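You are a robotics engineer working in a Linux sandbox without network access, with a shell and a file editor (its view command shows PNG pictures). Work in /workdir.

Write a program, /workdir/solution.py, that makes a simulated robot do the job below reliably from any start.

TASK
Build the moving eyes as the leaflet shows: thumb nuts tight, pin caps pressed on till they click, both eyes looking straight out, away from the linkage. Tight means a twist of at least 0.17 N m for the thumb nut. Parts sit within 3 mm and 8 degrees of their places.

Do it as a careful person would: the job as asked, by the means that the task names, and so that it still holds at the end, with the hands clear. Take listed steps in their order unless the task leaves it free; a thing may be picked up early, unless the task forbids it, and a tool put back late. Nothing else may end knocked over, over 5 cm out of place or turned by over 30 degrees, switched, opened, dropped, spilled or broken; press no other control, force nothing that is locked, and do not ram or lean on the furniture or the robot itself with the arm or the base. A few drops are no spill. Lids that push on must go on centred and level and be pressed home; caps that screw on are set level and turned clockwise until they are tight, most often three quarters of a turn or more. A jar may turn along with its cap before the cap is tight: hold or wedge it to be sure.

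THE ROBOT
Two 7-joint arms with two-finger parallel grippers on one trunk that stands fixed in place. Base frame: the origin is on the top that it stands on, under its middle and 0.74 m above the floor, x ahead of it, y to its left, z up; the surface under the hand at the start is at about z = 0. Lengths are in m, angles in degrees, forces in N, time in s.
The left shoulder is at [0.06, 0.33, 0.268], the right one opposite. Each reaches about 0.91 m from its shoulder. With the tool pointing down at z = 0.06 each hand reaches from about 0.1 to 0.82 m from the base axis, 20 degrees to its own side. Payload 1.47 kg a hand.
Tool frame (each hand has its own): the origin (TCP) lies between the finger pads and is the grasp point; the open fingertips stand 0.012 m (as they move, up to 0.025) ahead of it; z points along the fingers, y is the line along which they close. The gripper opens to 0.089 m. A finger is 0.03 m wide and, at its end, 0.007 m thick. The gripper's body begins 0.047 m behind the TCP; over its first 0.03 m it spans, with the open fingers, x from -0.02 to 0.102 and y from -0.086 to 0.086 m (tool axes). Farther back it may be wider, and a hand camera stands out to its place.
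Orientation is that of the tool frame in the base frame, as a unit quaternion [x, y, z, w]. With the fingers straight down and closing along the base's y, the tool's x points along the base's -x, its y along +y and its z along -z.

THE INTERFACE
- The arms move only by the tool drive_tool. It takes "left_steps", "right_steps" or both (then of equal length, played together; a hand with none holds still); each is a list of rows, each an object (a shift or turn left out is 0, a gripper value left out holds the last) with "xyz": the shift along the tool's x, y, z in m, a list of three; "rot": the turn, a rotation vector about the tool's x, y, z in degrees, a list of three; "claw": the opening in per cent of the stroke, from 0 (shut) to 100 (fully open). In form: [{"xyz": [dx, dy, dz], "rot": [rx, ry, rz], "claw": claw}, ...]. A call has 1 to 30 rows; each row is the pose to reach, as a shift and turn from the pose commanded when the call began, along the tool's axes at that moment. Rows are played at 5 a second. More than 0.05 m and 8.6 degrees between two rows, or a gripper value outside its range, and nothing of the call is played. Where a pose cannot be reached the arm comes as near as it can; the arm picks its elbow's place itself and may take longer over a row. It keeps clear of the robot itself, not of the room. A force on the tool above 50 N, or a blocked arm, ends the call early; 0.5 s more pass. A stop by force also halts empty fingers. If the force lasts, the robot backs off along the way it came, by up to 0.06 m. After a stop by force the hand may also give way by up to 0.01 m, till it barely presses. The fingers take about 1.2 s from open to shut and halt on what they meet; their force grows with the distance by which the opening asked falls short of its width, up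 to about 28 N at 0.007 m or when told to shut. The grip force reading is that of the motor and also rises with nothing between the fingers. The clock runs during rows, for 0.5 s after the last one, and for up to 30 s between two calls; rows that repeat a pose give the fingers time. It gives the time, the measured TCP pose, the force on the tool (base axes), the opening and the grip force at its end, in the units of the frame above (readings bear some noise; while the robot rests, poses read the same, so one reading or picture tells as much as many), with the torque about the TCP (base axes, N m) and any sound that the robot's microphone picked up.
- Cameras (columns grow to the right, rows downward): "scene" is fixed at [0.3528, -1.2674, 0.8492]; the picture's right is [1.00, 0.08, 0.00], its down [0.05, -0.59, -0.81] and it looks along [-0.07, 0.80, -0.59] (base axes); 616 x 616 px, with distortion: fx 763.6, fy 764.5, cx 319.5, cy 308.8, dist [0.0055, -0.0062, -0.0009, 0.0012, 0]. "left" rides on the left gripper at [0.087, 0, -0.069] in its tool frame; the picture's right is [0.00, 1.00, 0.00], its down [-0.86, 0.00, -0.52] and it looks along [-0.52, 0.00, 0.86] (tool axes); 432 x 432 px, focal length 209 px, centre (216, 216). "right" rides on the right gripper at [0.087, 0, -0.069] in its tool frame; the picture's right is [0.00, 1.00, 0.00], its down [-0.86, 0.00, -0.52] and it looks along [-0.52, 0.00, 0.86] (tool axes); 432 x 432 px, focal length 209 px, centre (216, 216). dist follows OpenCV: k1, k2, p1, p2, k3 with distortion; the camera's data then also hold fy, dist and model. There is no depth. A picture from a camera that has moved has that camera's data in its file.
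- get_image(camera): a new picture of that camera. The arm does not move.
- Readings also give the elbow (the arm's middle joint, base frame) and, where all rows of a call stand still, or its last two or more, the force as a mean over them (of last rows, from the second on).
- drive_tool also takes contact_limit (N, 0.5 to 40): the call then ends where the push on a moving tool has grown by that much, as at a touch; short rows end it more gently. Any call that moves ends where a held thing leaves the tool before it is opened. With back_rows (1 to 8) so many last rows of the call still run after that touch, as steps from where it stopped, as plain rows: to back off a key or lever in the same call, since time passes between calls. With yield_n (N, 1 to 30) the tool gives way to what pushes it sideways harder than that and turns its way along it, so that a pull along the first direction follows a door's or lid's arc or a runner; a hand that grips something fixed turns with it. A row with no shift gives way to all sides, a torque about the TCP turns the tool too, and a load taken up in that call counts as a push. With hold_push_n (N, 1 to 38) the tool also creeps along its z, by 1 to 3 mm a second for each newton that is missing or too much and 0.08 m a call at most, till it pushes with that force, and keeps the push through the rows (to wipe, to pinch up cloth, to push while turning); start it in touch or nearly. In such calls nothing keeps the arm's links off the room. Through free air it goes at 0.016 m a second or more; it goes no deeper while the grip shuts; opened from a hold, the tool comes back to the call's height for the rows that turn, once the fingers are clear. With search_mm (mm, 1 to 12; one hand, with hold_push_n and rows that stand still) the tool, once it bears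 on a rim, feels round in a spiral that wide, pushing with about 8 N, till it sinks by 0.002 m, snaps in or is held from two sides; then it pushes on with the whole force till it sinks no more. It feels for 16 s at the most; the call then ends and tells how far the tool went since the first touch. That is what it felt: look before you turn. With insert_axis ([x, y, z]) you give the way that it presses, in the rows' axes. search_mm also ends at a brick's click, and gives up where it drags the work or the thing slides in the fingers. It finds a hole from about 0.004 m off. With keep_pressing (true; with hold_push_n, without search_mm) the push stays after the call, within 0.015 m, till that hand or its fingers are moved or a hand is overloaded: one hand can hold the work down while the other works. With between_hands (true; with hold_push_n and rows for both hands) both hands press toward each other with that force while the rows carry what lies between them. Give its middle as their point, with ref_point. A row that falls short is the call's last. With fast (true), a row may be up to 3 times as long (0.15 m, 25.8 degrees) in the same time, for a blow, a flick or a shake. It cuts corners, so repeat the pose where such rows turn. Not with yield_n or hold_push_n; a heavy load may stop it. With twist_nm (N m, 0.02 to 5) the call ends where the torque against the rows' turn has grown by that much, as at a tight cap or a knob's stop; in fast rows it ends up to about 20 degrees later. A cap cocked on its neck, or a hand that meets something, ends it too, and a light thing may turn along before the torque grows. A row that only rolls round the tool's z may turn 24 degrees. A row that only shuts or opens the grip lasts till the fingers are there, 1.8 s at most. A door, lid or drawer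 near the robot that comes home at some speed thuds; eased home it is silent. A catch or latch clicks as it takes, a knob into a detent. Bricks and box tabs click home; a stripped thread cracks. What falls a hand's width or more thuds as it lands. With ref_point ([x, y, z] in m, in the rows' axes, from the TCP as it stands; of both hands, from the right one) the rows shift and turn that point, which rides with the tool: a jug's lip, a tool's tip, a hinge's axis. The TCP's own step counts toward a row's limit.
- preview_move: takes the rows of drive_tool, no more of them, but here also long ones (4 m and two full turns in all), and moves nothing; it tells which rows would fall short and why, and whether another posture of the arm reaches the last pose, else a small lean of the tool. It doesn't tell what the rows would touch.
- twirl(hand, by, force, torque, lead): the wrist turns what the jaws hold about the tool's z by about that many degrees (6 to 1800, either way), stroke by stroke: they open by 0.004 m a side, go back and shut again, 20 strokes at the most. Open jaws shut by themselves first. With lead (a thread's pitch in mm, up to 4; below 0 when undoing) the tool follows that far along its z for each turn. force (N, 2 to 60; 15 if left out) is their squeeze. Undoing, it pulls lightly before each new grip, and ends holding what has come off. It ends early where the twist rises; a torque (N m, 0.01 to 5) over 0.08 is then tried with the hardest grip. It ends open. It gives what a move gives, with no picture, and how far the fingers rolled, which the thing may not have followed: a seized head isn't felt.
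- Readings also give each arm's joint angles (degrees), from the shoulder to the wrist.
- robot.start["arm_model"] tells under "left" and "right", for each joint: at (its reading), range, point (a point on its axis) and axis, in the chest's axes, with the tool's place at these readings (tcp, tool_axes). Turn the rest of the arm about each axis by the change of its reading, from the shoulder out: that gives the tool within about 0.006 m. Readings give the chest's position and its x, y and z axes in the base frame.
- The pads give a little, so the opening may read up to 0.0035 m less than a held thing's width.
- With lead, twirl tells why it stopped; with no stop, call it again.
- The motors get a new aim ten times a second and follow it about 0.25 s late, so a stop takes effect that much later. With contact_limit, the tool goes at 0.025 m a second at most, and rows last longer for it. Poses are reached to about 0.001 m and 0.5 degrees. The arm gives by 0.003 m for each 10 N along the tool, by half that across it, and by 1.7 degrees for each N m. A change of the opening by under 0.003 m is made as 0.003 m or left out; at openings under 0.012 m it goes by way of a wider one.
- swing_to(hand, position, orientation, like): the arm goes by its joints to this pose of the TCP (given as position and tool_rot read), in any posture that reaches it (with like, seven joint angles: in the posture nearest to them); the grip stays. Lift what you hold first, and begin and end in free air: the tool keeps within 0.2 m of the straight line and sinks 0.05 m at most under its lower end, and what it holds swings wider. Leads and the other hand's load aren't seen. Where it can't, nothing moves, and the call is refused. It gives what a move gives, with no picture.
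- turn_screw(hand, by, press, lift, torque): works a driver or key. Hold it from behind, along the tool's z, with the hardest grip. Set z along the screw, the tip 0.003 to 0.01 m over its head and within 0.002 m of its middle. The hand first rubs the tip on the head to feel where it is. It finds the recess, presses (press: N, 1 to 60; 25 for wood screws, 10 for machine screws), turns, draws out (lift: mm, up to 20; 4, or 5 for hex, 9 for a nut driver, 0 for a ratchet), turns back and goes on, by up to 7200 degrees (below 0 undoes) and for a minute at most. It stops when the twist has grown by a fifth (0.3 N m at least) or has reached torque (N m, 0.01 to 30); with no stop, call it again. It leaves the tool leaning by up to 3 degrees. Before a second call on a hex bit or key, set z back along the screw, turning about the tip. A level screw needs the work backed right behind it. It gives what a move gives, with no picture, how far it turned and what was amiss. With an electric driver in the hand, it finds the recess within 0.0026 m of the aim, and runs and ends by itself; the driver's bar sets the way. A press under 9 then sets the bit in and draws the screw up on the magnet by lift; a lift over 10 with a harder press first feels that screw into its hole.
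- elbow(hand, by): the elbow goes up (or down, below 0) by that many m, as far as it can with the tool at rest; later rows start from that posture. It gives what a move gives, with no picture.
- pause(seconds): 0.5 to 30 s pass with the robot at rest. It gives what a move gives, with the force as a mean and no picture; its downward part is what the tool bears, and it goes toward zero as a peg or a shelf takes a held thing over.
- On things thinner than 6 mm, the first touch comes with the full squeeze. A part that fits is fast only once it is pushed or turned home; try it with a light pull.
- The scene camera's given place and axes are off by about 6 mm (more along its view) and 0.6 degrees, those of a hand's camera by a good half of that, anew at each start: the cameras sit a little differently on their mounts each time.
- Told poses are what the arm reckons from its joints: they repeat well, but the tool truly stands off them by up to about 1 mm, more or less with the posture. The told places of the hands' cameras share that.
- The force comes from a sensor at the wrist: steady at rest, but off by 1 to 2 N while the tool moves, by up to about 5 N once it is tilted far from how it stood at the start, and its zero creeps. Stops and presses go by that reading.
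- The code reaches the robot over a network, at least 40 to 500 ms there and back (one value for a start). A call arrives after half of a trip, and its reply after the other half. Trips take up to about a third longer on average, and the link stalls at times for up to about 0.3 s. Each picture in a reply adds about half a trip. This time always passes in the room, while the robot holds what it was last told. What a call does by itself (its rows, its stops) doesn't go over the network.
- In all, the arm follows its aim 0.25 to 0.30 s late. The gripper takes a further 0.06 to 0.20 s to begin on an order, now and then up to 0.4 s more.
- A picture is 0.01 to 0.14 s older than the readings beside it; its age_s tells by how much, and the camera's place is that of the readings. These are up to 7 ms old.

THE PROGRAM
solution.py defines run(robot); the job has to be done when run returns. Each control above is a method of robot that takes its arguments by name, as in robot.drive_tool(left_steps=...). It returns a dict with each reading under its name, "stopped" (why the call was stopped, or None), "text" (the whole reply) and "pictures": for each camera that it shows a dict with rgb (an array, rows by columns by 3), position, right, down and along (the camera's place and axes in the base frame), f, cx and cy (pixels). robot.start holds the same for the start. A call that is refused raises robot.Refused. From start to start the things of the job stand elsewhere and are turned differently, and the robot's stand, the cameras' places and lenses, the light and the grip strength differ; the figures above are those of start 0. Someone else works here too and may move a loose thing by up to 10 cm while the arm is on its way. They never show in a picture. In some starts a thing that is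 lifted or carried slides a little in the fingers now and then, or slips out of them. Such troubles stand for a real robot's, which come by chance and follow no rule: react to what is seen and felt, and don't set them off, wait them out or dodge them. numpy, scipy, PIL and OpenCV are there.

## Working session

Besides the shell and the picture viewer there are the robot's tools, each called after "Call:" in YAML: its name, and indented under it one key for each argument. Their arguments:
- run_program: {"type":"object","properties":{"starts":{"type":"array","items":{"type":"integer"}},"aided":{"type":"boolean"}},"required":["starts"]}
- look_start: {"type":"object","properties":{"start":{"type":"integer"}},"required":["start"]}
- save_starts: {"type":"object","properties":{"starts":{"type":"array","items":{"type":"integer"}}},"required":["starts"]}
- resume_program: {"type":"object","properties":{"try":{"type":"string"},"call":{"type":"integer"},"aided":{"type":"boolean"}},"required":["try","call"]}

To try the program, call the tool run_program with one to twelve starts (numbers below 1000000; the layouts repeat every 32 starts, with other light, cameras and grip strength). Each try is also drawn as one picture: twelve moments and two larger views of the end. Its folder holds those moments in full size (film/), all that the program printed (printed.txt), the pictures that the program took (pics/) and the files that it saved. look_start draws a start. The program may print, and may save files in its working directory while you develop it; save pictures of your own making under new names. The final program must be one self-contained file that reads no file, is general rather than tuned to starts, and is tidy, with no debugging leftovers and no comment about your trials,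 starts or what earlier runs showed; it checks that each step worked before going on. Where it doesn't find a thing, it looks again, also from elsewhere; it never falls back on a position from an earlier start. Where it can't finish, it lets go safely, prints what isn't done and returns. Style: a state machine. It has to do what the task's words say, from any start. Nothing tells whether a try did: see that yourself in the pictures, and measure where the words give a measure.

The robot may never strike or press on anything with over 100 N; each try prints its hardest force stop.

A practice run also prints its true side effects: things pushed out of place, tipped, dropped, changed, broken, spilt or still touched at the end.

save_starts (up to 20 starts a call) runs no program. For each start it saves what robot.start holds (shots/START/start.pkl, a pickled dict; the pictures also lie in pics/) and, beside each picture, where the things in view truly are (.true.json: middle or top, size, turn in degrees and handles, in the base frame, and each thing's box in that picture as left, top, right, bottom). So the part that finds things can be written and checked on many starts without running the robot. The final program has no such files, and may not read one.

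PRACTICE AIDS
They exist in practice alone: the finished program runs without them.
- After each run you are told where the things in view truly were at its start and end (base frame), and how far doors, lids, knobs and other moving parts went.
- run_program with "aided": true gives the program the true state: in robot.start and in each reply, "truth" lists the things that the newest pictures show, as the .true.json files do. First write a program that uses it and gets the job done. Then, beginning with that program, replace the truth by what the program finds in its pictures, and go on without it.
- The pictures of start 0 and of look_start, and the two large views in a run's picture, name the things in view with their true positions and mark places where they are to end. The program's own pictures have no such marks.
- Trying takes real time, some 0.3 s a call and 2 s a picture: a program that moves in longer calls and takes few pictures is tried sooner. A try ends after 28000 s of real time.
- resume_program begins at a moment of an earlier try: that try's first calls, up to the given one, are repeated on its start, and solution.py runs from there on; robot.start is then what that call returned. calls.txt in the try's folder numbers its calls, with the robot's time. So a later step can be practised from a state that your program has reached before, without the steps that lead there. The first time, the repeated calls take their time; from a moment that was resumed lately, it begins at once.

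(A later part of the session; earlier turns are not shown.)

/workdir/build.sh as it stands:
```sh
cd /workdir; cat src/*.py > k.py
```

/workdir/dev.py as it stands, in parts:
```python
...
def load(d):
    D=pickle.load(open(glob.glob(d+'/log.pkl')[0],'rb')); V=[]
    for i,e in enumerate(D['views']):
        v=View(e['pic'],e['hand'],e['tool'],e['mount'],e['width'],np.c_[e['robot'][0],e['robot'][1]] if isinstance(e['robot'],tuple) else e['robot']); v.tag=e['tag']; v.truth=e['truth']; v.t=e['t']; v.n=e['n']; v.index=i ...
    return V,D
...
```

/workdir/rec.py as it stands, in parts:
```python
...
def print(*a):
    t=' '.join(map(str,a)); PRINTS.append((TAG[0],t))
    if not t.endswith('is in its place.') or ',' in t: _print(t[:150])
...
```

Call:
run_program:
  starts: [300,301,302,303,304,305,306,307,308,309,310,311]

```text
start 300: the program ran to its end; ended at 1715 s after 924 calls; force stops 0; side effects: none; picture: runs/051_start300/film.png
truly, at the start (base frame, m): eye drive plate middle [0.35, -0.144, 0.024], turned -45.0 degrees; white spacer middle [0.288, 0.029, 0.009], turned 9.0 degrees; blue eye lever middle [0.353, 0.194, 0.013], turned 66.0 degrees; eyeball middle [0.209, 0.016, 0.017], turned -10.0 degrees; white spacer middle [0.089, 0.069, 0.009], turned 91.0 degrees; blue eye lever middle [0.171, 0.129, 0.013], turned 1.0 degrees; eyeball middle [0.447, -0.045, 0.017], turned -102.0 degrees; gear motor middle [0.187, -0.256, 0.017], turned 5.0 degrees; motor strap middle [0.411, -0.309, 0.004], turned -162.0 degrees; orange crank wheel middle [0.519, -0.421, 0.014], turned 143.0 degrees; red tie bar middle [0.11, -0.138, 0.012], turned 125.0 degrees; green link middle [0.59, -0.242, 0.004], turned 162.0 degrees; thumb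 nut middle [0.375, -0.382, 0.007], turned -147.0 degrees; thumb nut middle [0.53, -0.128, 0.007], turned 87.0 degrees; pin cap middle [0.209, -0.171, 0.007], turned -162.0 degrees; pin cap middle [0.196, -0.076, 0.007], turned 171.0 degrees
truly, at the end (base frame, m): eye drive plate middle [0.344, -0.146, 0.024], turned -48.0 degrees; white spacer middle [0.254, -0.13, 0.018], turned 2.0 degrees; blue eye lever middle [0.325, -0.175, 0.04], turned 41.0 degrees; eyeball middle [0.254, -0.131, 0.054], turned -49.0 degrees; white spacer middle [0.308, -0.189, 0.018], turned 18.0 degrees; blue eye lever middle [0.271, -0.116, 0.04], turned 41.0 degrees; eyeball middle [0.308, -0.189, 0.054], turned -50.0 degrees; gear motor middle [0.414, -0.166, 0.025], turned -47.0 degrees; motor strap middle [0.43, -0.182, 0.035], turned -138.0 degrees; orange crank wheel middle [0.398, -0.148, 0.047], turned -46.0 degrees; red tie bar middle [0.315, -0.13, 0.049], turned 132.0 degrees; green link middle [0.352, -0.144, 0.049], turned 160.0 degrees; thumb nut middle [0.453, -0.163, 0.045], turned 47.0 degrees; thumb nut middle [0.408, -0.203, 0.045], turned 84.0 degrees; pin cap middle [0.287, -0.101, 0.052], turned -143.0 degrees; pin cap middle [0.342, -0.16, 0.052], turned -180.0 degrees
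The second nut is tight.
The first nut is tight.
tie bar's cap, carry: the part slipped out of the left hand
tie bar's cap, approach: the pin cap does not stand upright
The moving eyes are built.
real 1659s robot 1714s calls 922 pics 179

start 301: the program ran to its end; ended at 1559 s after 835 calls; force stops 0; side effects: none; picture: runs/051_start301/film.png
truly, at the start (base frame, m): eye drive plate middle [0.346, -0.149, 0.024], turned -90.0 degrees; white spacer middle [0.33, 0.034, 0.009], turned 32.0 degrees; blue eye lever middle [0.163, -0.157, 0.013], turned 46.0 degrees; eyeball middle [0.484, -0.239, 0.017], turned 43.0 degrees; white spacer middle [0.447, 0.146, 0.009], turned -122.0 degrees; blue eye lever middle [0.466, 0.006, 0.013], turned -84.0 degrees; eyeball middle [0.541, 0.118, 0.017], turned 109.0 degrees; gear motor middle [0.168, -0.282, 0.017], turned -83.0 degrees; motor strap middle [0.494, -0.097, 0.004], turned 80.0 degrees; orange crank wheel middle [0.408, -0.35, 0.014], turned -24.0 degrees; red tie bar middle [0.251, 0.133, 0.012], turned 89.0 degrees; green link middle [0.477, -0.379, 0.004], turned -75.0 degrees; thumb nut middle [0.364, -0.411, 0.007], turned -14.0 degrees; thumb nut middle [0.59, -0.412, 0.007], turned -148.0 degrees; pin cap middle [0.381, 0.07, 0.007], turned 169.0 degrees; pin cap middle [0.395, 0.215, 0.007], turned -164.0 degrees
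truly, at the end (base frame, m): eye drive plate middle [0.345, -0.15, 0.024], turned -90.0 degrees; white spacer middle [0.289, -0.077, 0.018], turned 8.0 degrees; blue eye lever middle [0.311, -0.157, 0.04], turned -1.0 degrees; eyeball middle [0.288, -0.156, 0.054], turned -90.0 degrees; white spacer middle [0.288, -0.157, 0.018], turned -161.0 degrees; blue eye lever middle [0.311, -0.078, 0.04], turned -1.0 degrees; eyeball middle [0.288, -0.077, 0.054], turned -91.0 degrees; gear motor middle [0.383, -0.211, 0.025], turned -90.0 degrees; motor strap middle [0.383, -0.235, 0.035], turned 180.0 degrees; orange crank wheel middle [0.383, -0.187, 0.047], turned -86.0 degrees; red tie bar middle [0.333, -0.118, 0.049], turned 90.0 degrees; green link middle [0.352, -0.153, 0.049], turned -63.0 degrees; thumb nut middle [0.353, -0.235, 0.045], turned 12.0 degrees; thumb nut middle [0.413, -0.235, 0.045], turned -142.0 degrees; pin cap middle [0.37, -0.188, 0.06], turned 144.0 degrees; pin cap middle [0.333, -0.157, 0.052], turned 152.0 degrees
second nut, run_down: the nut does not turn as it should: the grip shut on nothing
The second nut is tight.
The first nut is tight.
first lever, approach: the eye lever is not where it was
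first lever's cap, carry: the part slipped out of the left hand
The moving eyes are built.
real 1484s robot 1558s calls 835 pics 168

start 302: the program ran to its end; ended at 1515 s after 872 calls; force stops 0; side effects: none; picture: runs/051_start302/film.png
truly, at the start (base frame, m): eye drive plate middle [0.375, -0.164, 0.024], turned 138.0 degrees; white spacer middle [0.324, 0.273, 0.009], turned 4.0 degrees; blue eye lever middle [0.222, -0.07, 0.013], turned 144.0 degrees; eyeball middle [0.096, 0.058, 0.017], turned 153.0 degrees; white spacer middle [0.285, 0.179, 0.009], turned -121.0 degrees; blue eye lever middle [0.136, -0.245, 0.013], turned -39.0 degrees; eyeball middle [0.244, 0.01, 0.017], turned 32.0 degrees; gear motor middle [0.509, -0.454, 0.017], turned -34.0 degrees; motor strap middle [0.302, -0.402, 0.004], turned -45.0 degrees; orange crank wheel middle [0.331, -0.335, 0.014], turned 77.0 degrees; red tie bar middle [0.222, 0.09, 0.012], turned 53.0 degrees; green link middle [0.651, -0.258, 0.004], turned 56.0 degrees; thumb nut middle [0.568, -0.2, 0.007], turned 78.0 degrees; thumb nut middle [0.54, -0.136, 0.007], turned -148.0 degrees; pin cap middle [0.091, -0.051, 0.007], turned 145.0 degrees; pin cap middle [0.682, -0.179, 0.007], turned -52.0 degrees
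truly, at the end (base frame, m): eye drive plate middle [0.374, -0.164, 0.024], turned 137.0 degrees; white spacer middle [0.466, -0.172, 0.018], turned -40.0 degrees; blue eye lever middle [0.451, -0.189, 0.04], turned -131.0 degrees; eyeball middle [0.407, -0.116, 0.054], turned 140.0 degrees; white spacer middle [0.407, -0.117, 0.018], turned -124.0 degrees; blue eye lever middle [0.393, -0.134, 0.04], turned -130.0 degrees; eyeball middle [0.466, -0.172, 0.054], turned 138.0 degrees; gear motor middle [0.303, -0.149, 0.025], turned 137.0 degrees; motor strap middle [0.285, -0.134, 0.035], turned 47.0 degrees; orange crank wheel middle [0.32, -0.166, 0.047], turned 134.0 degrees; red tie bar middle [0.407, -0.178, 0.049], turned -43.0 degrees; green link middle [0.368, -0.167, 0.049], turned 164.0 degrees; thumb nut middle [0.306, -0.111, 0.045], turned 90.0 degrees; thumb nut middle [0.265, -0.155, 0.045], turned -152.0 degrees; pin cap middle [0.33, -0.157, 0.06], turned 168.0 degrees; pin cap middle [0.378, -0.151, 0.052], turned 134.0 degrees
The second nut is tight.
The first nut is tight.
first spacer, grasp: the spacer is not where it was
first spacer, carry: the part slipped out of the right hand
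second lever, grasp: the part slipped out of the left hand
second lever, set_down: the part slipped out of the left hand
second lever, rescue: the fingers met something on the way down
The moving eyes are built.
real 1523s robot 1515s calls 871 pics 177

start 303: the program ran to its end; ended at 1559 s after 881 calls; force stops 0; side effects: none; picture: runs/051_start303/film.png
truly, at the start (base frame, m): eye drive plate middle [0.296, 0.301, 0.024], turned -90.0 degrees; white spacer middle [0.159, 0.402, 0.009], turned -3.0 degrees; blue eye lever middle [0.24, 0.462, 0.013], turned 153.0 degrees; eyeball middle [0.425, 0.327, 0.017], turned -109.0 degrees; white spacer middle [0.277, 0.515, 0.009], turned -59.0 degrees; blue eye lever middle [0.346, 0.59, 0.013], turned 35.0 degrees; eyeball middle [0.212, 0.613, 0.017], turned 156.0 degrees; gear motor middle [0.115, 0.189, 0.017], turned 88.0 degrees; motor strap middle [0.428, 0.227, 0.004], turned 119.0 degrees; orange crank wheel middle [0.249, 0.118, 0.014], turned 166.0 degrees; red tie bar middle [0.541, 0.577, 0.012], turned 23.0 degrees; green link middle [0.381, 0.141, 0.004], turned 25.0 degrees; thumb nut middle [0.302, 0.072, 0.007], turned 170.0 degrees; thumb nut middle [0.418, -0.014, 0.007], turned 147.0 degrees; pin cap middle [0.317, 0.511, 0.007], turned -150.0 degrees; pin cap middle [0.196, 0.543, 0.007], turned -171.0 degrees
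truly, at the end (base frame, m): eye drive plate middle [0.295, 0.3, 0.024], turned -90.0 degrees; white spacer middle [0.238, 0.293, 0.018], turned -29.0 degrees; blue eye lever middle [0.26, 0.293, 0.04], turned 1.0 degrees; eyeball middle [0.238, 0.373, 0.054], turned -88.0 degrees; white spacer middle [0.239, 0.373, 0.018], turned -37.0 degrees; blue eye lever middle [0.261, 0.373, 0.04], turned 0.0 degrees; eyeball middle [0.237, 0.293, 0.054], turned -89.0 degrees; gear motor middle [0.333, 0.239, 0.025], turned -91.0 degrees; motor strap middle [0.333, 0.215, 0.035], turned 179.0 degrees; orange crank wheel middle [0.333, 0.263, 0.047], turned -93.0 degrees; red tie bar middle [0.283, 0.333, 0.049], turned -91.0 degrees; green link middle [0.301, 0.298, 0.049], turned 118.0 degrees; thumb nut middle [0.302, 0.214, 0.045], turned 172.0 degrees; thumb nut middle [0.362, 0.214, 0.045], turned -177.0 degrees; pin cap middle [0.283, 0.333, 0.06], turned -106.0 degrees; pin cap middle [0.32, 0.263, 0.06], turned 31.0 degrees
The second nut is tight.
The first nut is tight.
The moving eyes are built.
real 1801s robot 1559s calls 881 pics 157

start 304: the program ran to its end; ended at 1370 s after 786 calls; force stops 0; side effects: none; picture: runs/051_start304/film.png
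truly, at the start (base frame, m): eye drive plate middle [0.272, -0.274, 0.024], turned -134.0 degrees; blue eye lever middle [0.274, -0.081, 0.013], turned 19.0 degrees; eyeball middle [0.169, -0.009, 0.017], turned 13.0 degrees; white spacer middle [0.28, 0.129, 0.009], turned -92.0 degrees; blue eye lever middle [0.249, 0.176, 0.013], turned 29.0 degrees; eyeball middle [0.231, 0.037, 0.017], turned 126.0 degrees; gear motor middle [0.372, -0.45, 0.017], turned -153.0 degrees; motor strap middle [0.621, -0.252, 0.004], turned -134.0 degrees; orange crank wheel middle [0.443, -0.106, 0.014], turned 7.0 degrees; red tie bar middle [0.17, -0.137, 0.012], turned 120.0 degrees; green link middle [0.359, -0.023, 0.004], turned -133.0 degrees; thumb nut middle [0.52, -0.25, 0.007], turned 94.0 degrees; thumb nut middle [0.34, -0.134, 0.007], turned -2.0 degrees; pin cap middle [0.217, -0.047, 0.007], turned 104.0 degrees; pin cap middle [0.36, 0.208, 0.007], turned -145.0 degrees; pin cap middle [0.526, -0.327, 0.007], turned 135.0 degrees
truly, at the end (base frame, m): eye drive plate middle [0.27, -0.274, 0.024], turned -134.0 degrees; white spacer middle [0.279, -0.183, 0.018], turned -173.0 degrees; blue eye lever middle [0.296, -0.199, 0.04], turned -46.0 degrees; eyeball middle [0.28, -0.182, 0.054], turned -136.0 degrees; white spacer middle [0.224, -0.24, 0.018], turned -135.0 degrees; blue eye lever middle [0.24, -0.256, 0.04], turned -45.0 degrees; eyeball middle [0.224, -0.24, 0.054], turned -135.0 degrees; gear motor middle [0.255, -0.345, 0.025], turned -134.0 degrees; motor strap middle [0.239, -0.362, 0.035], turned -44.0 degrees; orange crank wheel middle [0.272, -0.328, 0.047], turned -134.0 degrees; red tie bar middle [0.283, -0.243, 0.049], turned -134.0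 degrees; green link middle [0.273, -0.281, 0.049], turned -105.0 degrees; thumb nut middle [0.26, -0.383, 0.045], turned -138.0 degrees; thumb nut middle [0.217, -0.341, 0.045], turned -31.0 degrees; pin cap middle [0.256, -0.272, 0.052], turned 102.0 degrees; pin cap middle [0.263, -0.319, 0.06], turned 157.0 degrees
The second nut is tight.
The first nut is tight.
second lever, carry: the part slipped out of the left hand
The moving eyes are built.
real 1402s robot 1370s calls 785 pics 152

start 305: the program ran to its end; ended at 1486 s after 848 calls; force stops 0; side effects: none; picture: runs/051_start305/film.png
truly, at the start (base frame, m): eye drive plate middle [0.35, -0.144, 0.024], turned -45.0 degrees; white spacer middle [0.102, -0.027, 0.009], turned -33.0 degrees; blue eye lever middle [0.501, -0.225, 0.013], turned 179.0 degrees; eyeball middle [0.485, -0.085, 0.017], turned 10.0 degrees; white spacer middle [0.161, -0.152, 0.009], turned 179.0 degrees; blue eye lever middle [0.319, 0.057, 0.013], turned -80.0 degrees; eyeball middle [0.389, 0.017, 0.017], turned 123.0 degrees; gear motor middle [0.311, -0.326, 0.017], turned 29.0 degrees; motor strap middle [0.674, -0.204, 0.004], turned -82.0 degrees; orange crank wheel middle [0.381, -0.353, 0.014], turned -20.0 degrees; red tie bar middle [0.218, 0.064, 0.012], turned 120.0 degrees; green link middle [0.312, -0.44, 0.004], turned -108.0 degrees; thumb nut middle [0.54, -0.273, 0.007], turned -85.0 degrees; thumb nut middle [0.549, -0.36, 0.007], turned 132.0 degrees; pin cap middle [0.112, -0.068, 0.007], turned 83.0 degrees; pin cap middle [0.219, -0.259, 0.007], turned 114.0 degrees
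truly, at the end (base frame, m): eye drive plate middle [0.35, -0.145, 0.024], turned -45.0 degrees; white spacer middle [0.315, -0.19, 0.018], turned -112.0 degrees; blue eye lever middle [0.331, -0.174, 0.04], turned 47.0 degrees; eyeball middle [0.259, -0.133, 0.054], turned -42.0 degrees; white spacer middle [0.259, -0.133, 0.018], turned -172.0 degrees; blue eye lever middle [0.274, -0.117, 0.04], turned 46.0 degrees; eyeball middle [0.315, -0.191, 0.054], turned -43.0 degrees; gear motor middle [0.42, -0.162, 0.025], turned -45.0 degrees; motor strap middle [0.438, -0.178, 0.035], turned -135.0 degrees; orange crank wheel middle [0.403, -0.145, 0.047], turned -49.0 degrees; red tie bar middle [0.318, -0.129, 0.049], turned 135.0 degrees; green link middle [0.356, -0.142, 0.049], turned -18.0 degrees; thumb nut middle [0.416, -0.2, 0.045], turned -77.0 degrees; thumb nut middle [0.459, -0.158, 0.045], turned -51.0 degrees; pin cap middle [0.318, -0.13, 0.06], turned 119.0 degrees; pin cap middle [0.346, -0.158, 0.052], turned 138.0 degrees
strap, grasp: the motor strap is not where it was
The second nut is tight.
The first nut is tight.
link, carry: the part slipped out of the right hand
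The moving eyes are built.
real 1581s robot 1486s calls 848 pics 165

start 306: the program ran to its end; ended at 1658 s after 916 calls; force stops 0; side effects: none; picture: runs/051_start306/film.png
truly, at the start (base frame, m): eye drive plate middle [0.35, -0.144, 0.024], turned -45.0 degrees; white spacer middle [0.259, -0.016, 0.009], turned 125.0 degrees; blue eye lever middle [0.19, -0.046, 0.013], turned 138.0 degrees; eyeball middle [0.216, 0.053, 0.017], turned 71.0 degrees; white spacer middle [0.28, 0.103, 0.009], turned 110.0 degrees; blue eye lever middle [0.214, 0.141, 0.013], turned 144.0 degrees; eyeball middle [0.146, -0.079, 0.017], turned 107.0 degrees; gear motor middle [0.323, -0.322, 0.017], turned -105.0 degrees; motor strap middle [0.387, -0.466, 0.004], turned 133.0 degrees; orange crank wheel middle [0.53, -0.24, 0.014], turned 34.0 degrees; red tie bar middle [0.109, -0.011, 0.012], turned -150.0 degrees; green link middle [0.646, -0.241, 0.004], turned -82.0 degrees; thumb nut middle [0.464, -0.372, 0.007], turned 149.0 degrees; thumb nut middle [0.458, -0.063, 0.007], turned 77.0 degrees; pin cap middle [0.498, -0.1, 0.007], turned -51.0 degrees; pin cap middle [0.393, -0.006, 0.007], turned 83.0 degrees
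truly, at the end (base frame, m): eye drive plate middle [0.35, -0.145, 0.024], turned -45.0 degrees; blue eye lever middle [0.275, -0.117, 0.04], turned 45.0 degrees; eyeball middle [0.259, -0.133, 0.054], turned -45.0 degrees; white spacer middle [0.315, -0.19, 0.018], turned 98.0 degrees; blue eye lever middle [0.331, -0.174, 0.04], turned 44.0 degrees; eyeball middle [0.316, -0.19, 0.054], turned -46.0 degrees; gear motor middle [0.42, -0.161, 0.025], turned -46.0 degrees; motor strap middle [0.437, -0.177, 0.035], turned -135.0 degrees; orange crank wheel middle [0.404, -0.144, 0.047], turned -47.0 degrees; red tie bar middle [0.319, -0.129, 0.049], turned -45.0 degrees; green link middle [0.357, -0.141, 0.049], turned -17.0 degrees; thumb nut middle [0.458, -0.157, 0.045], turned -33.0 degrees; thumb nut middle [0.416, -0.199, 0.045], turned 65.0 degrees; pin cap middle [0.347, -0.158, 0.052], turned -67.0 degrees; pin cap middle [0.395, -0.153, 0.06], turned -160.0 degrees; pin cap middle [0.319, -0.129, 0.06], turned 18.0 degrees
strap, grasp: the motor strap is not where it was
The second nut is tight.
The first nut is tight.
crank's cap, grasp: the part slipped out of the right hand
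crank's cap, rescue: the pin cap is no longer in the hand
The moving eyes are built.
real 1700s robot 1658s calls 916 pics 176

start 307: the program ran to its end; ended at 1313 s after 709 calls; force stops 0; side effects: none; picture: runs/051_start307/film.png
truly, at the start (base frame, m): eye drive plate middle [0.35, -0.144, 0.024], turned -45.0 degrees; blue eye lever middle [0.427, -0.025, 0.013], turned 52.0 degrees; eyeball middle [0.257, 0.057, 0.017], turned -1.0 degrees; white spacer middle [0.154, -0.154, 0.009], turned -117.0 degrees; blue eye lever middle [0.253, 0.17, 0.013], turned 76.0 degrees; eyeball middle [0.229, -0.226, 0.017], turned -64.0 degrees; gear motor middle [0.54, -0.19, 0.017], turned 41.0 degrees; motor strap middle [0.426, -0.346, 0.004], turned -28.0 degrees; orange crank wheel middle [0.464, -0.281, 0.014], turned -104.0 degrees; red tie bar middle [0.144, 0.028, 0.012], turned -70.0 degrees; green link middle [0.682, -0.209, 0.004], turned 161.0 degrees; thumb nut middle [0.574, -0.339, 0.007], turned -27.0 degrees; thumb nut middle [0.447, -0.51, 0.007], turned 0.0 degrees; pin cap middle [0.19, -0.058, 0.007], turned -171.0 degrees; pin cap middle [0.249, -0.007, 0.007], turned 51.0 degrees; pin cap middle [0.71, -0.152, 0.007], turned 32.0 degrees
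truly, at the end (base frame, m): eye drive plate middle [0.349, -0.145, 0.024], turned -45.0 degrees; white spacer middle [0.314, -0.19, 0.018], turned 31.0 degrees; blue eye lever middle [0.331, -0.175, 0.04], turned 43.0 degrees; eyeball middle [0.314, -0.191, 0.054], turned -48.0 degrees; white spacer middle [0.258, -0.133, 0.018], turned -85.0 degrees; blue eye lever middle [0.275, -0.118, 0.04], turned 42.0 degrees; eyeball middle [0.258, -0.134, 0.054], turned -48.0 degrees; gear motor middle [0.42, -0.162, 0.025], turned -46.0 degrees; motor strap middle [0.437, -0.178, 0.035], turned 45.0 degrees; orange crank wheel middle [0.403, -0.145, 0.047], turned -43.0 degrees; red tie bar middle [0.319, -0.132, 0.049], turned -45.0 degrees; green link middle [0.356, -0.143, 0.049], turned -17.0 degrees; thumb nut middle [0.458, -0.158, 0.045], turned 153.0 degrees; thumb nut middle [0.415, -0.2, 0.045], turned 36.0 degrees; pin cap middle [0.291, -0.103, 0.052], turned -153.0 degrees; pin cap middle [0.347, -0.16, 0.052], turned 23.0 degrees
first nut, grasp: the thumb nut is not where it was
The second nut is tight.
The first nut is tight.
The moving eyes are built.
real 1437s robot 1313s calls 709 pics 145

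start 308: the program ran to its end; ended at 1552 s after 738 calls; force stops 0; side effects: none; picture: runs/051_start308/film.png
truly, at the start (base frame, m): eye drive plate middle [0.182, -0.131, 0.024], turned -104.0 degrees; white spacer middle [0.3, 0.085, 0.009], turned 13.0 degrees; blue eye lever middle [0.374, -0.103, 0.013], turned -35.0 degrees; eyeball middle [0.419, -0.004, 0.017], turned -2.0 degrees; white spacer middle [0.46, 0.059, 0.009], turned 110.0 degrees; blue eye lever middle [0.272, 0.148, 0.013], turned 55.0 degrees; eyeball middle [0.409, 0.144, 0.017], turned 74.0 degrees; gear motor middle [0.263, -0.343, 0.017], turned 166.0 degrees; motor strap middle [0.365, -0.191, 0.004], turned -68.0 degrees; orange crank wheel middle [0.477, -0.079, 0.014], turned 21.0 degrees; red tie bar middle [0.303, 0.32, 0.012], turned 140.0 degrees; green link middle [0.477, -0.224, 0.004], turned -135.0 degrees; thumb nut middle [0.377, -0.264, 0.007], turned -163.0 degrees; thumb nut middle [0.56, -0.335, 0.007], turned -165.0 degrees; pin cap middle [0.571, 0.245, 0.007], turned -158.0 degrees; pin cap middle [0.337, 0.027, 0.007], turned -50.0 degrees
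truly, at the end (base frame, m): eye drive plate middle [0.181, -0.13, 0.024], turned -104.0 degrees; white spacer middle [0.143, -0.046, 0.018], turned -23.0 degrees; blue eye lever middle [0.146, -0.129, 0.04], turned -14.0 degrees; eyeball middle [0.123, -0.124, 0.054], turned -104.0 degrees; white spacer middle [0.124, -0.124, 0.018], turned 58.0 degrees; blue eye lever middle [0.165, -0.052, 0.04], turned -14.0 degrees; eyeball middle [0.143, -0.047, 0.054], turned -104.0 degrees; gear motor middle [0.203, -0.2, 0.025], turned -104.0 degrees; motor strap middle [0.198, -0.222, 0.035], turned 166.0 degrees; orange crank wheel middle [0.209, -0.177, 0.047], turned -102.0 degrees; red tie bar middle [0.177, -0.096, 0.049], turned 76.0 degrees; green link middle [0.187, -0.135, 0.049], turned -77.0 degrees; thumb nut middle [0.168, -0.215, 0.045], turned 163.0 degrees; thumb nut middle [0.227, -0.23, 0.045], turned 17.0 degrees; pin cap middle [0.196, -0.174, 0.06], turned 141.0 degrees; pin cap middle [0.177, -0.096, 0.06], turned -80.0 degrees
The second nut is tight.
The first nut is tight.
The moving eyes are built.
real 1657s robot 1552s calls 738 pics 143

start 309: the program ran to its end; ended at 1204 s after 682 calls; force stops 0; side effects: none; picture: runs/051_start309/film.png
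truly, at the start (base frame, m): eye drive plate middle [0.338, -0.14, 0.024], turned -43.0 degrees; white spacer middle [0.113, -0.164, 0.009], turned 37.0 degrees; blue eye lever middle [0.21, -0.037, 0.013], turned 46.0 degrees; eyeball middle [0.143, 0.186, 0.017], turned -122.0 degrees; white spacer middle [0.205, -0.179, 0.009], turned 8.0 degrees; blue eye lever middle [0.191, 0.003, 0.013], turned 56.0 degrees; eyeball middle [0.19, 0.099, 0.017], turned -106.0 degrees; gear motor middle [0.404, -0.012, 0.017], turned 137.0 degrees; motor strap middle [0.176, -0.25, 0.004], turned -14.0 degrees; orange crank wheel middle [0.457, -0.373, 0.014], turned 5.0 degrees; red tie bar middle [0.084, 0.076, 0.012], turned 121.0 degrees; green link middle [0.545, -0.285, 0.004], turned -147.0 degrees; thumb nut middle [0.587, -0.325, 0.007], turned 30.0 degrees; thumb nut middle [0.516, -0.133, 0.007], turned -153.0 degrees; pin cap middle [0.254, 0.142, 0.007], turned 66.0 degrees; pin cap middle [0.327, 0.066, 0.007], turned -148.0 degrees
truly, at the end (base frame, m): eye drive plate middle [0.337, -0.141, 0.024], turned -44.0 degrees; white spacer middle [0.303, -0.187, 0.018], turned 46.0 degrees; blue eye lever middle [0.261, -0.115, 0.04], turned 45.0 degrees; eyeball middle [0.245, -0.13, 0.054], turned -45.0 degrees; white spacer middle [0.246, -0.131, 0.018], turned 14.0 degrees; blue eye lever middle [0.319, -0.171, 0.04], turned 45.0 degrees; eyeball middle [0.303, -0.187, 0.054], turned -44.0 degrees; gear motor middle [0.407, -0.156, 0.025], turned -44.0 degrees; motor strap middle [0.425, -0.173, 0.035], turned 45.0 degrees; orange crank wheel middle [0.391, -0.139, 0.047], turned -42.0 degrees; red tie bar middle [0.305, -0.127, 0.049], turned 135.0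 degrees; green link middle [0.344, -0.138, 0.049], turned -16.0 degrees; thumb nut middle [0.446, -0.152, 0.045], turned -154.0 degrees; thumb nut middle [0.404, -0.195, 0.045], turned 106.0 degrees; pin cap middle [0.334, -0.155, 0.052], turned 30.0 degrees; pin cap middle [0.305, -0.127, 0.06], turned -170.0 degrees
The second nut is tight.
The first nut is tight.
The moving eyes are built.
real 1347s robot 1204s calls 682 pics 142

start 310: the program ran to its end; ended at 1232 s after 712 calls; force stops 0; side effects: none; picture: runs/051_start310/film.png
truly, at the start (base frame, m): eye drive plate middle [0.327, -0.132, 0.024], turned -48.0 degrees; white spacer middle [0.136, -0.282, 0.009], turned -145.0 degrees; eyeball middle [0.204, -0.289, 0.017], turned -32.0 degrees; blue eye lever middle [0.372, 0.016, 0.013], turned 102.0 degrees; eyeball middle [0.183, 0.04, 0.017], turned 16.0 degrees; gear motor middle [0.615, -0.302, 0.017], turned -148.0 degrees; motor strap middle [0.384, -0.31, 0.004], turned 45.0 degrees; orange crank wheel middle [0.455, -0.431, 0.014], turned -78.0 degrees; red tie bar middle [0.159, 0.152, 0.012], turned -57.0 degrees; green link middle [0.688, -0.219, 0.004], turned 161.0 degrees; thumb nut middle [0.461, -0.048, 0.007], turned -125.0 degrees; thumb nut middle [0.545, -0.21, 0.007], turned -165.0 degrees; pin cap middle [0.218, -0.011, 0.007], turned -166.0 degrees; pin cap middle [0.288, 0.061, 0.007], turned -137.0 degrees; pin cap middle [0.512, -0.112, 0.007], turned -14.0 degrees; pin cap middle [0.236, -0.223, 0.007], turned 128.0 degrees
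truly, at the end (base frame, m): eye drive plate middle [0.325, -0.133, 0.024], turned -49.0 degrees; white spacer middle [0.288, -0.176, 0.018], turned 50.0 degrees; blue eye lever middle [0.252, -0.101, 0.04], turned 39.0 degrees; eyeball middle [0.288, -0.176, 0.054], turned -51.0 degrees; white spacer middle [0.235, -0.115, 0.018], turned 80.0 degrees; blue eye lever middle [0.305, -0.161, 0.04], turned 40.0 degrees; eyeball middle [0.236, -0.116, 0.054], turned -51.0 degrees; gear motor middle [0.395, -0.154, 0.025], turned -49.0 degrees; motor strap middle [0.411, -0.171, 0.035], turned 41.0 degrees; orange crank wheel middle [0.379, -0.135, 0.047], turned -47.0 degrees; red tie bar middle [0.296, -0.117, 0.049], turned -49.0 degrees; green link middle [0.333, -0.13, 0.049], turned -21.0 degrees; thumb nut middle [0.433, -0.152, 0.045], turned -116.0 degrees; thumb nut middle [0.388, -0.192, 0.045], turned -169.0 degrees; pin cap middle [0.37, -0.144, 0.06], turned -165.0 degrees; pin cap middle [0.296, -0.117, 0.06], turned -160.0 degrees
The second nut is tight.
The first nut is tight.
first spacer, grasp: the spacer is not where it was
The moving eyes are built.
real 1340s robot 1232s calls 711 pics 150

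start 311: the program ran to its end; ended at 1634 s after 757 calls; force stops 0; side effects: none; picture: runs/051_start311/film.png
truly, at the start (base frame, m): eye drive plate middle [0.296, -0.233, 0.024], turned 48.0 degrees; white spacer middle [0.465, -0.199, 0.009], turned 46.0 degrees; blue eye lever middle [0.416, -0.141, 0.013], turned 131.0 degrees; eyeball middle [0.148, -0.08, 0.017], turned 146.0 degrees; white spacer middle [0.28, 0.12, 0.009], turned 127.0 degrees; blue eye lever middle [0.249, -0.082, 0.013], turned -96.0 degrees; eyeball middle [0.445, -0.057, 0.017], turned 142.0 degrees; gear motor middle [0.499, -0.261, 0.017], turned -6.0 degrees; motor strap middle [0.345, -0.022, 0.004], turned -130.0 degrees; orange crank wheel middle [0.616, -0.271, 0.014], turned 106.0 degrees; red tie bar middle [0.143, 0.123, 0.012], turned -136.0 degrees; green link middle [0.478, -0.397, 0.004], turned 146.0 degrees; thumb nut middle [0.344, -0.446, 0.007], turned -107.0 degrees; thumb nut middle [0.393, -0.405, 0.007], turned 180.0 degrees; pin cap middle [0.165, 0.008, 0.007], turned 47.0 degrees; pin cap middle [0.226, 0.11, 0.007], turned 168.0 degrees
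truly, at the end (base frame, m): eye drive plate middle [0.294, -0.233, 0.024], turned 50.0 degrees; white spacer middle [0.341, -0.264, 0.018], turned 40.0 degrees; blue eye lever middle [0.324, -0.25, 0.04], turned 141.0 degrees; eyeball middle [0.29, -0.325, 0.054], turned 51.0 degrees; white spacer middle [0.289, -0.325, 0.018], turned 105.0 degrees; blue eye lever middle [0.273, -0.311, 0.04], turned 140.0 degrees; eyeball middle [0.342, -0.265, 0.054], turned 51.0 degrees; gear motor middle [0.304, -0.161, 0.025], turned 49.0 degrees; motor strap middle [0.319, -0.143, 0.035], turned 140.0 degrees; orange crank wheel middle [0.288, -0.18, 0.047], turned 50.0 degrees; red tie bar middle [0.281, -0.266, 0.049], turned -130.0 degrees; green link middle [0.29, -0.227, 0.049], turned 77.0 degrees; thumb nut middle [0.297, -0.124, 0.045], turned 100.0 degrees; thumb nut middle [0.342, -0.162, 0.045], turned -163.0 degrees; pin cap middle [0.281, -0.266, 0.06], turned 53.0 degrees; pin cap middle [0.255, -0.296, 0.052], turned 154.0 degrees
The second nut is tight.
The first nut is tight.
crank's cap, grasp: the part slipped out of the right hand
The moving eyes are built.
real 1580s robot 1634s calls 757 pics 152
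```

```bash
cd /workdir; ls runs/051_start300 runs/051_start300/film | head -40; python3 -c "
from PIL import Image
im=Image.open('runs/051_start300/film.png'); print(im.size)"; cat d65.py | head -20
```

```text
runs/051_start300:
calls.txt
film
film.png
log.pkl
pics
printed.txt
solution.py

runs/051_start300/film:
00_0s.png
01_52s.png
02_94s.png
03_148s.png
04_212s.png
05_378s.png
06_564s.png
07_835s.png
08_980s.png
09_1207s.png
10_1411s.png
11_1715s.png
(1280, 1000)
import pickle,sys,numpy as np
np.set_printoptions(precision=1,suppress=True,linewidth=200)
D=pickle.load(open(f'runs/{sys.argv[1]}/log.pkl','rb'))
for i,c in enumerate(D['calls']):
    s=c[3].get('stopped') or ''
    if 'passed its limit' in s: print(c[0],c[4],c[1],s[:200])
```

View /workdir/runs/051_start300/film.png

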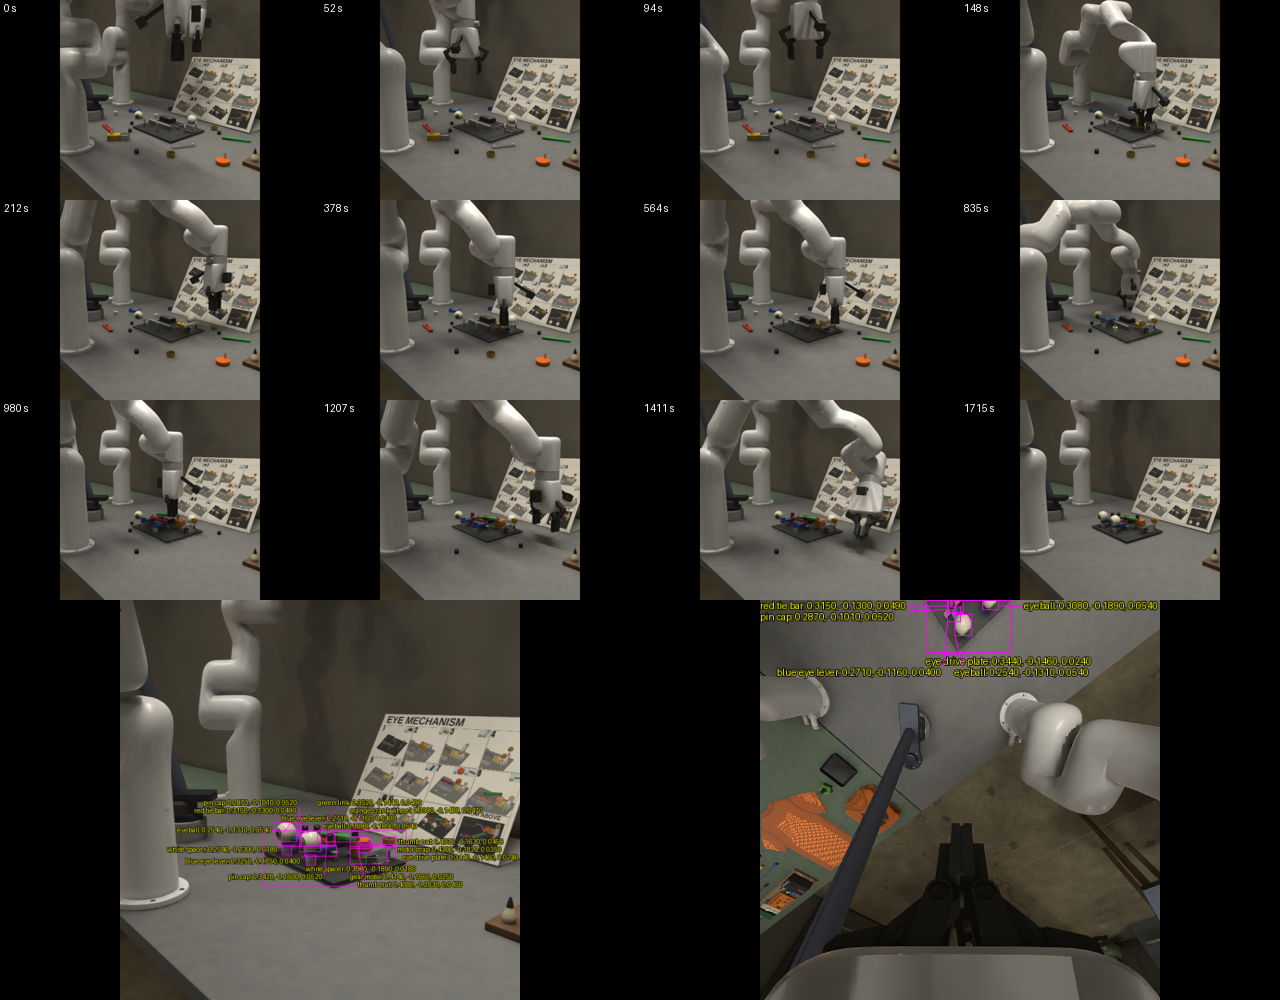

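```bash
cd /workdir; ls runs/051_start300/pics | tail -4; grep -n -i -m3 'twirl' runs/051_start300/calls.txt | cut -c1-300; grep -c -i snap runs/051_start300/calls.txt; tail -3 runs/051_start300/calls.txt | cut -c1-300
cat > d86.py <<'E'
import pickle,sys,glob,numpy as np,cv2
tiles=[]
for d in sorted(glob.glob(sys.argv[1])):
    D=pickle.load(open(d+'/log.pkl','rb'))
    snaps=[c[4] for c in D['calls'] if 'snap' in str(c[3].get('heard'))]
    tw=[(c[2]['torque'],c[3].get('stopped')) for c in D['calls'] if c[1]=='twirl' and c[3].get('stopped') and 'tighten' in c[4]]
    thuds=[c[4] for c in D['calls'] if 'thud' in str(c[3].get('heard'))]
    print(d[5:],'clicks',[s.split(':')[0] for s in snaps],'tight',[round(t,2) for t,s in tw if 'torque asked' in s],'thuds',thuds)
    v=[v for v in D['views'] if v['tag']=='17:inspect'][-3:]
    im=v[0]['pic']['rgb'][:352].copy(); cv2.putText(im,d[-3:],(5,25),0,0.8,(255,255,0),2); tiles.append(im)
while len(tiles)%4: tiles.append(tiles[0]*0)
cv2.imwrite('tmp/a.png',np.vstack([np.hstack(tiles[i:i+4]) for i in range(0,len(tiles),4)])[...,::-1])
E
python3 d86.py 'runs/051_start*'
```

```text
978_left.json
978_left.png
982_left.json
982_left.png
155:155 256.4 s twirl
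158:158 267.1 s twirl
161:161 278.1 s twirl
0
920 1710.8 s swing_to
921 1712.6 s swing_to
922 1714.5 s swing_to
051_start300 clicks ['11', '12', '13', '14'] tight [0.25, 0.25] thuds []
051_start301 clicks ['11', '12', '13', '14'] tight [0.25, 0.25] thuds []
051_start302 clicks ['11', '12', '13', '14'] tight [0.25, 0.25] thuds []
051_start303 clicks ['11', '12', '13', '14'] tight [0.25, 0.25] thuds []
051_start304 clicks ['11', '12', '13', '14'] tight [0.25, 0.25] thuds ['7:carry']
051_start305 clicks ['11', '12', '13', '14'] tight [0.25, 0.25] thuds []
051_start306 clicks ['11', '12', '13', '14'] tight [0.25, 0.25] thuds []
051_start307 clicks ['11', '12', '13', '14'] tight [0.25, 0.25] thuds []
051_start308 clicks ['11', '12', '13', '14'] tight [0.24, 0.22] thuds []
051_start309 clicks ['11', '12', '13', '14'] tight [0.25, 0.25] thuds []
051_start310 clicks ['11', '12', '13', '14'] tight [0.25, 0.25] thuds []
051_start311 clicks ['11', '12', '13', '14'] tight [0.25, 0.25] thuds []
```

View /workdir/tmp/a.png

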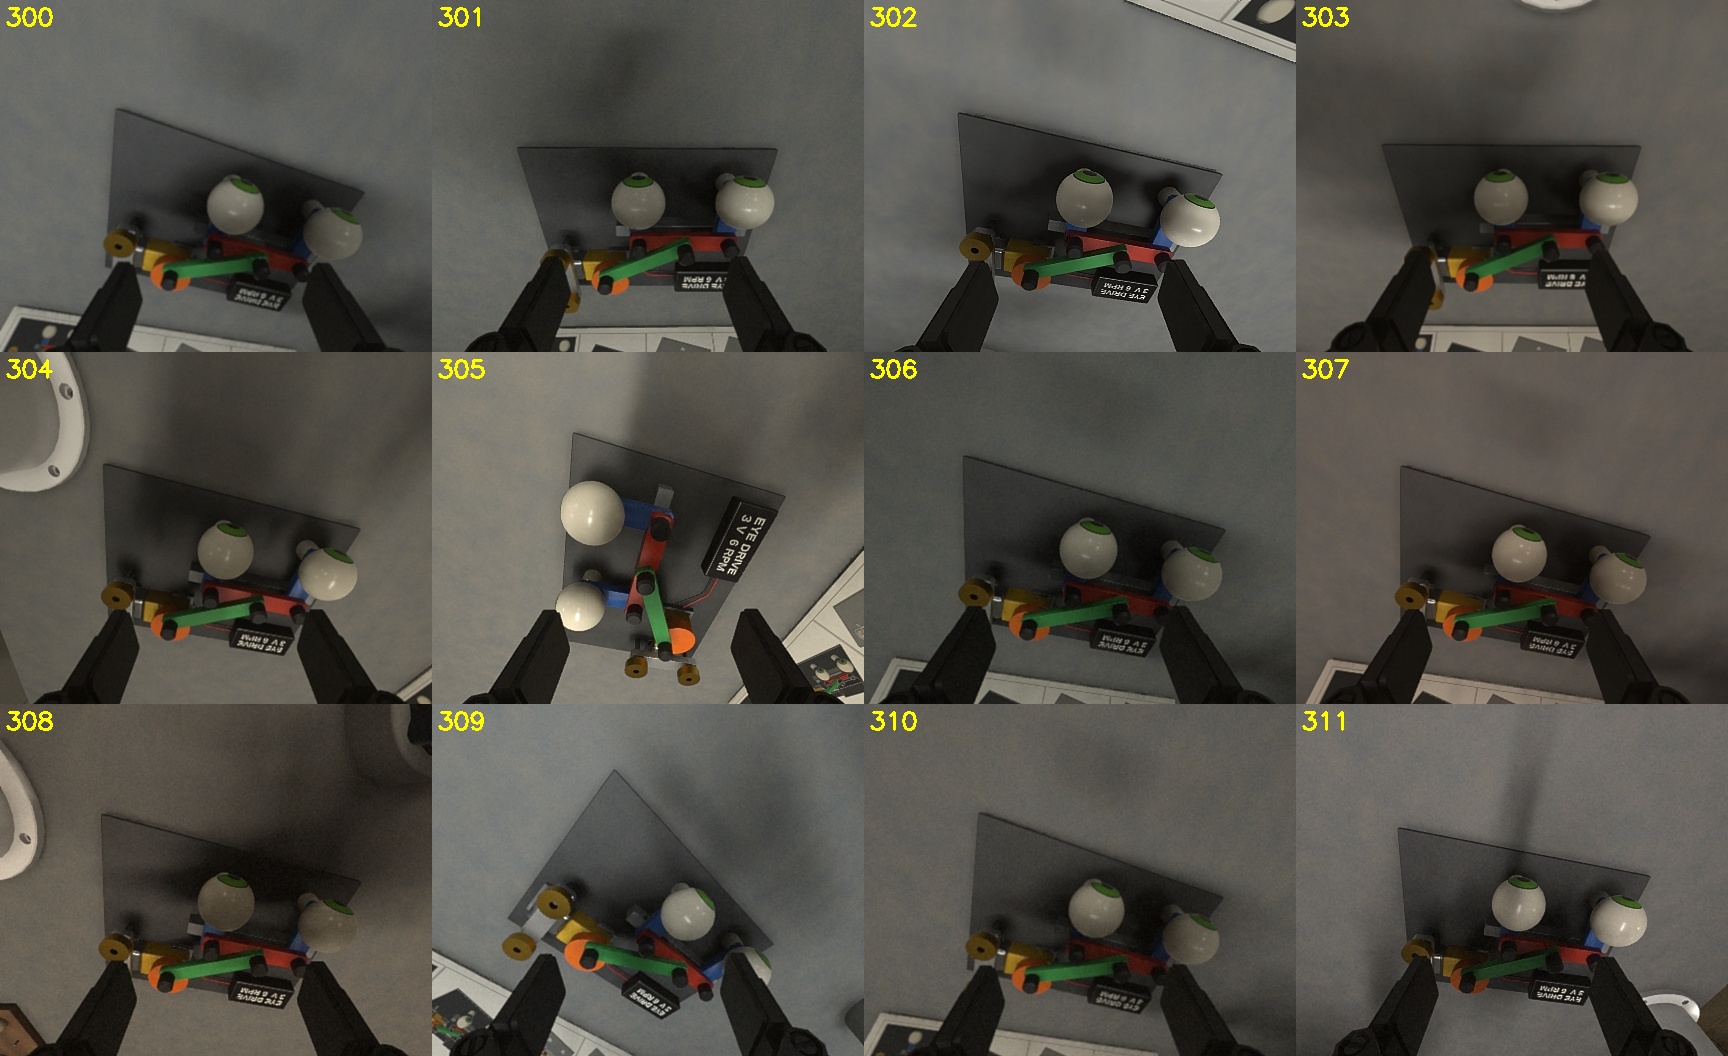

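```bash
cd /workdir; sh build.sh; cp k.py solution.py; diff -r src tmp/src_051 && echo same-source; python3 -m pyflakes solution.py 2>&1 | head; python3 -c "import ast;ast.parse(open('solution.py').read());print('ok')"; grep -n -E 'open\(|pickle|truth|import time|savez|imwrite|TODO|debug' solution.py; tail -4 solution.py; wc -l solution.py
```

```text
same-source
python3.13: No module named pyflakes
ok


def run(robot):
    Job(robot).run()
3116 solution.py
```

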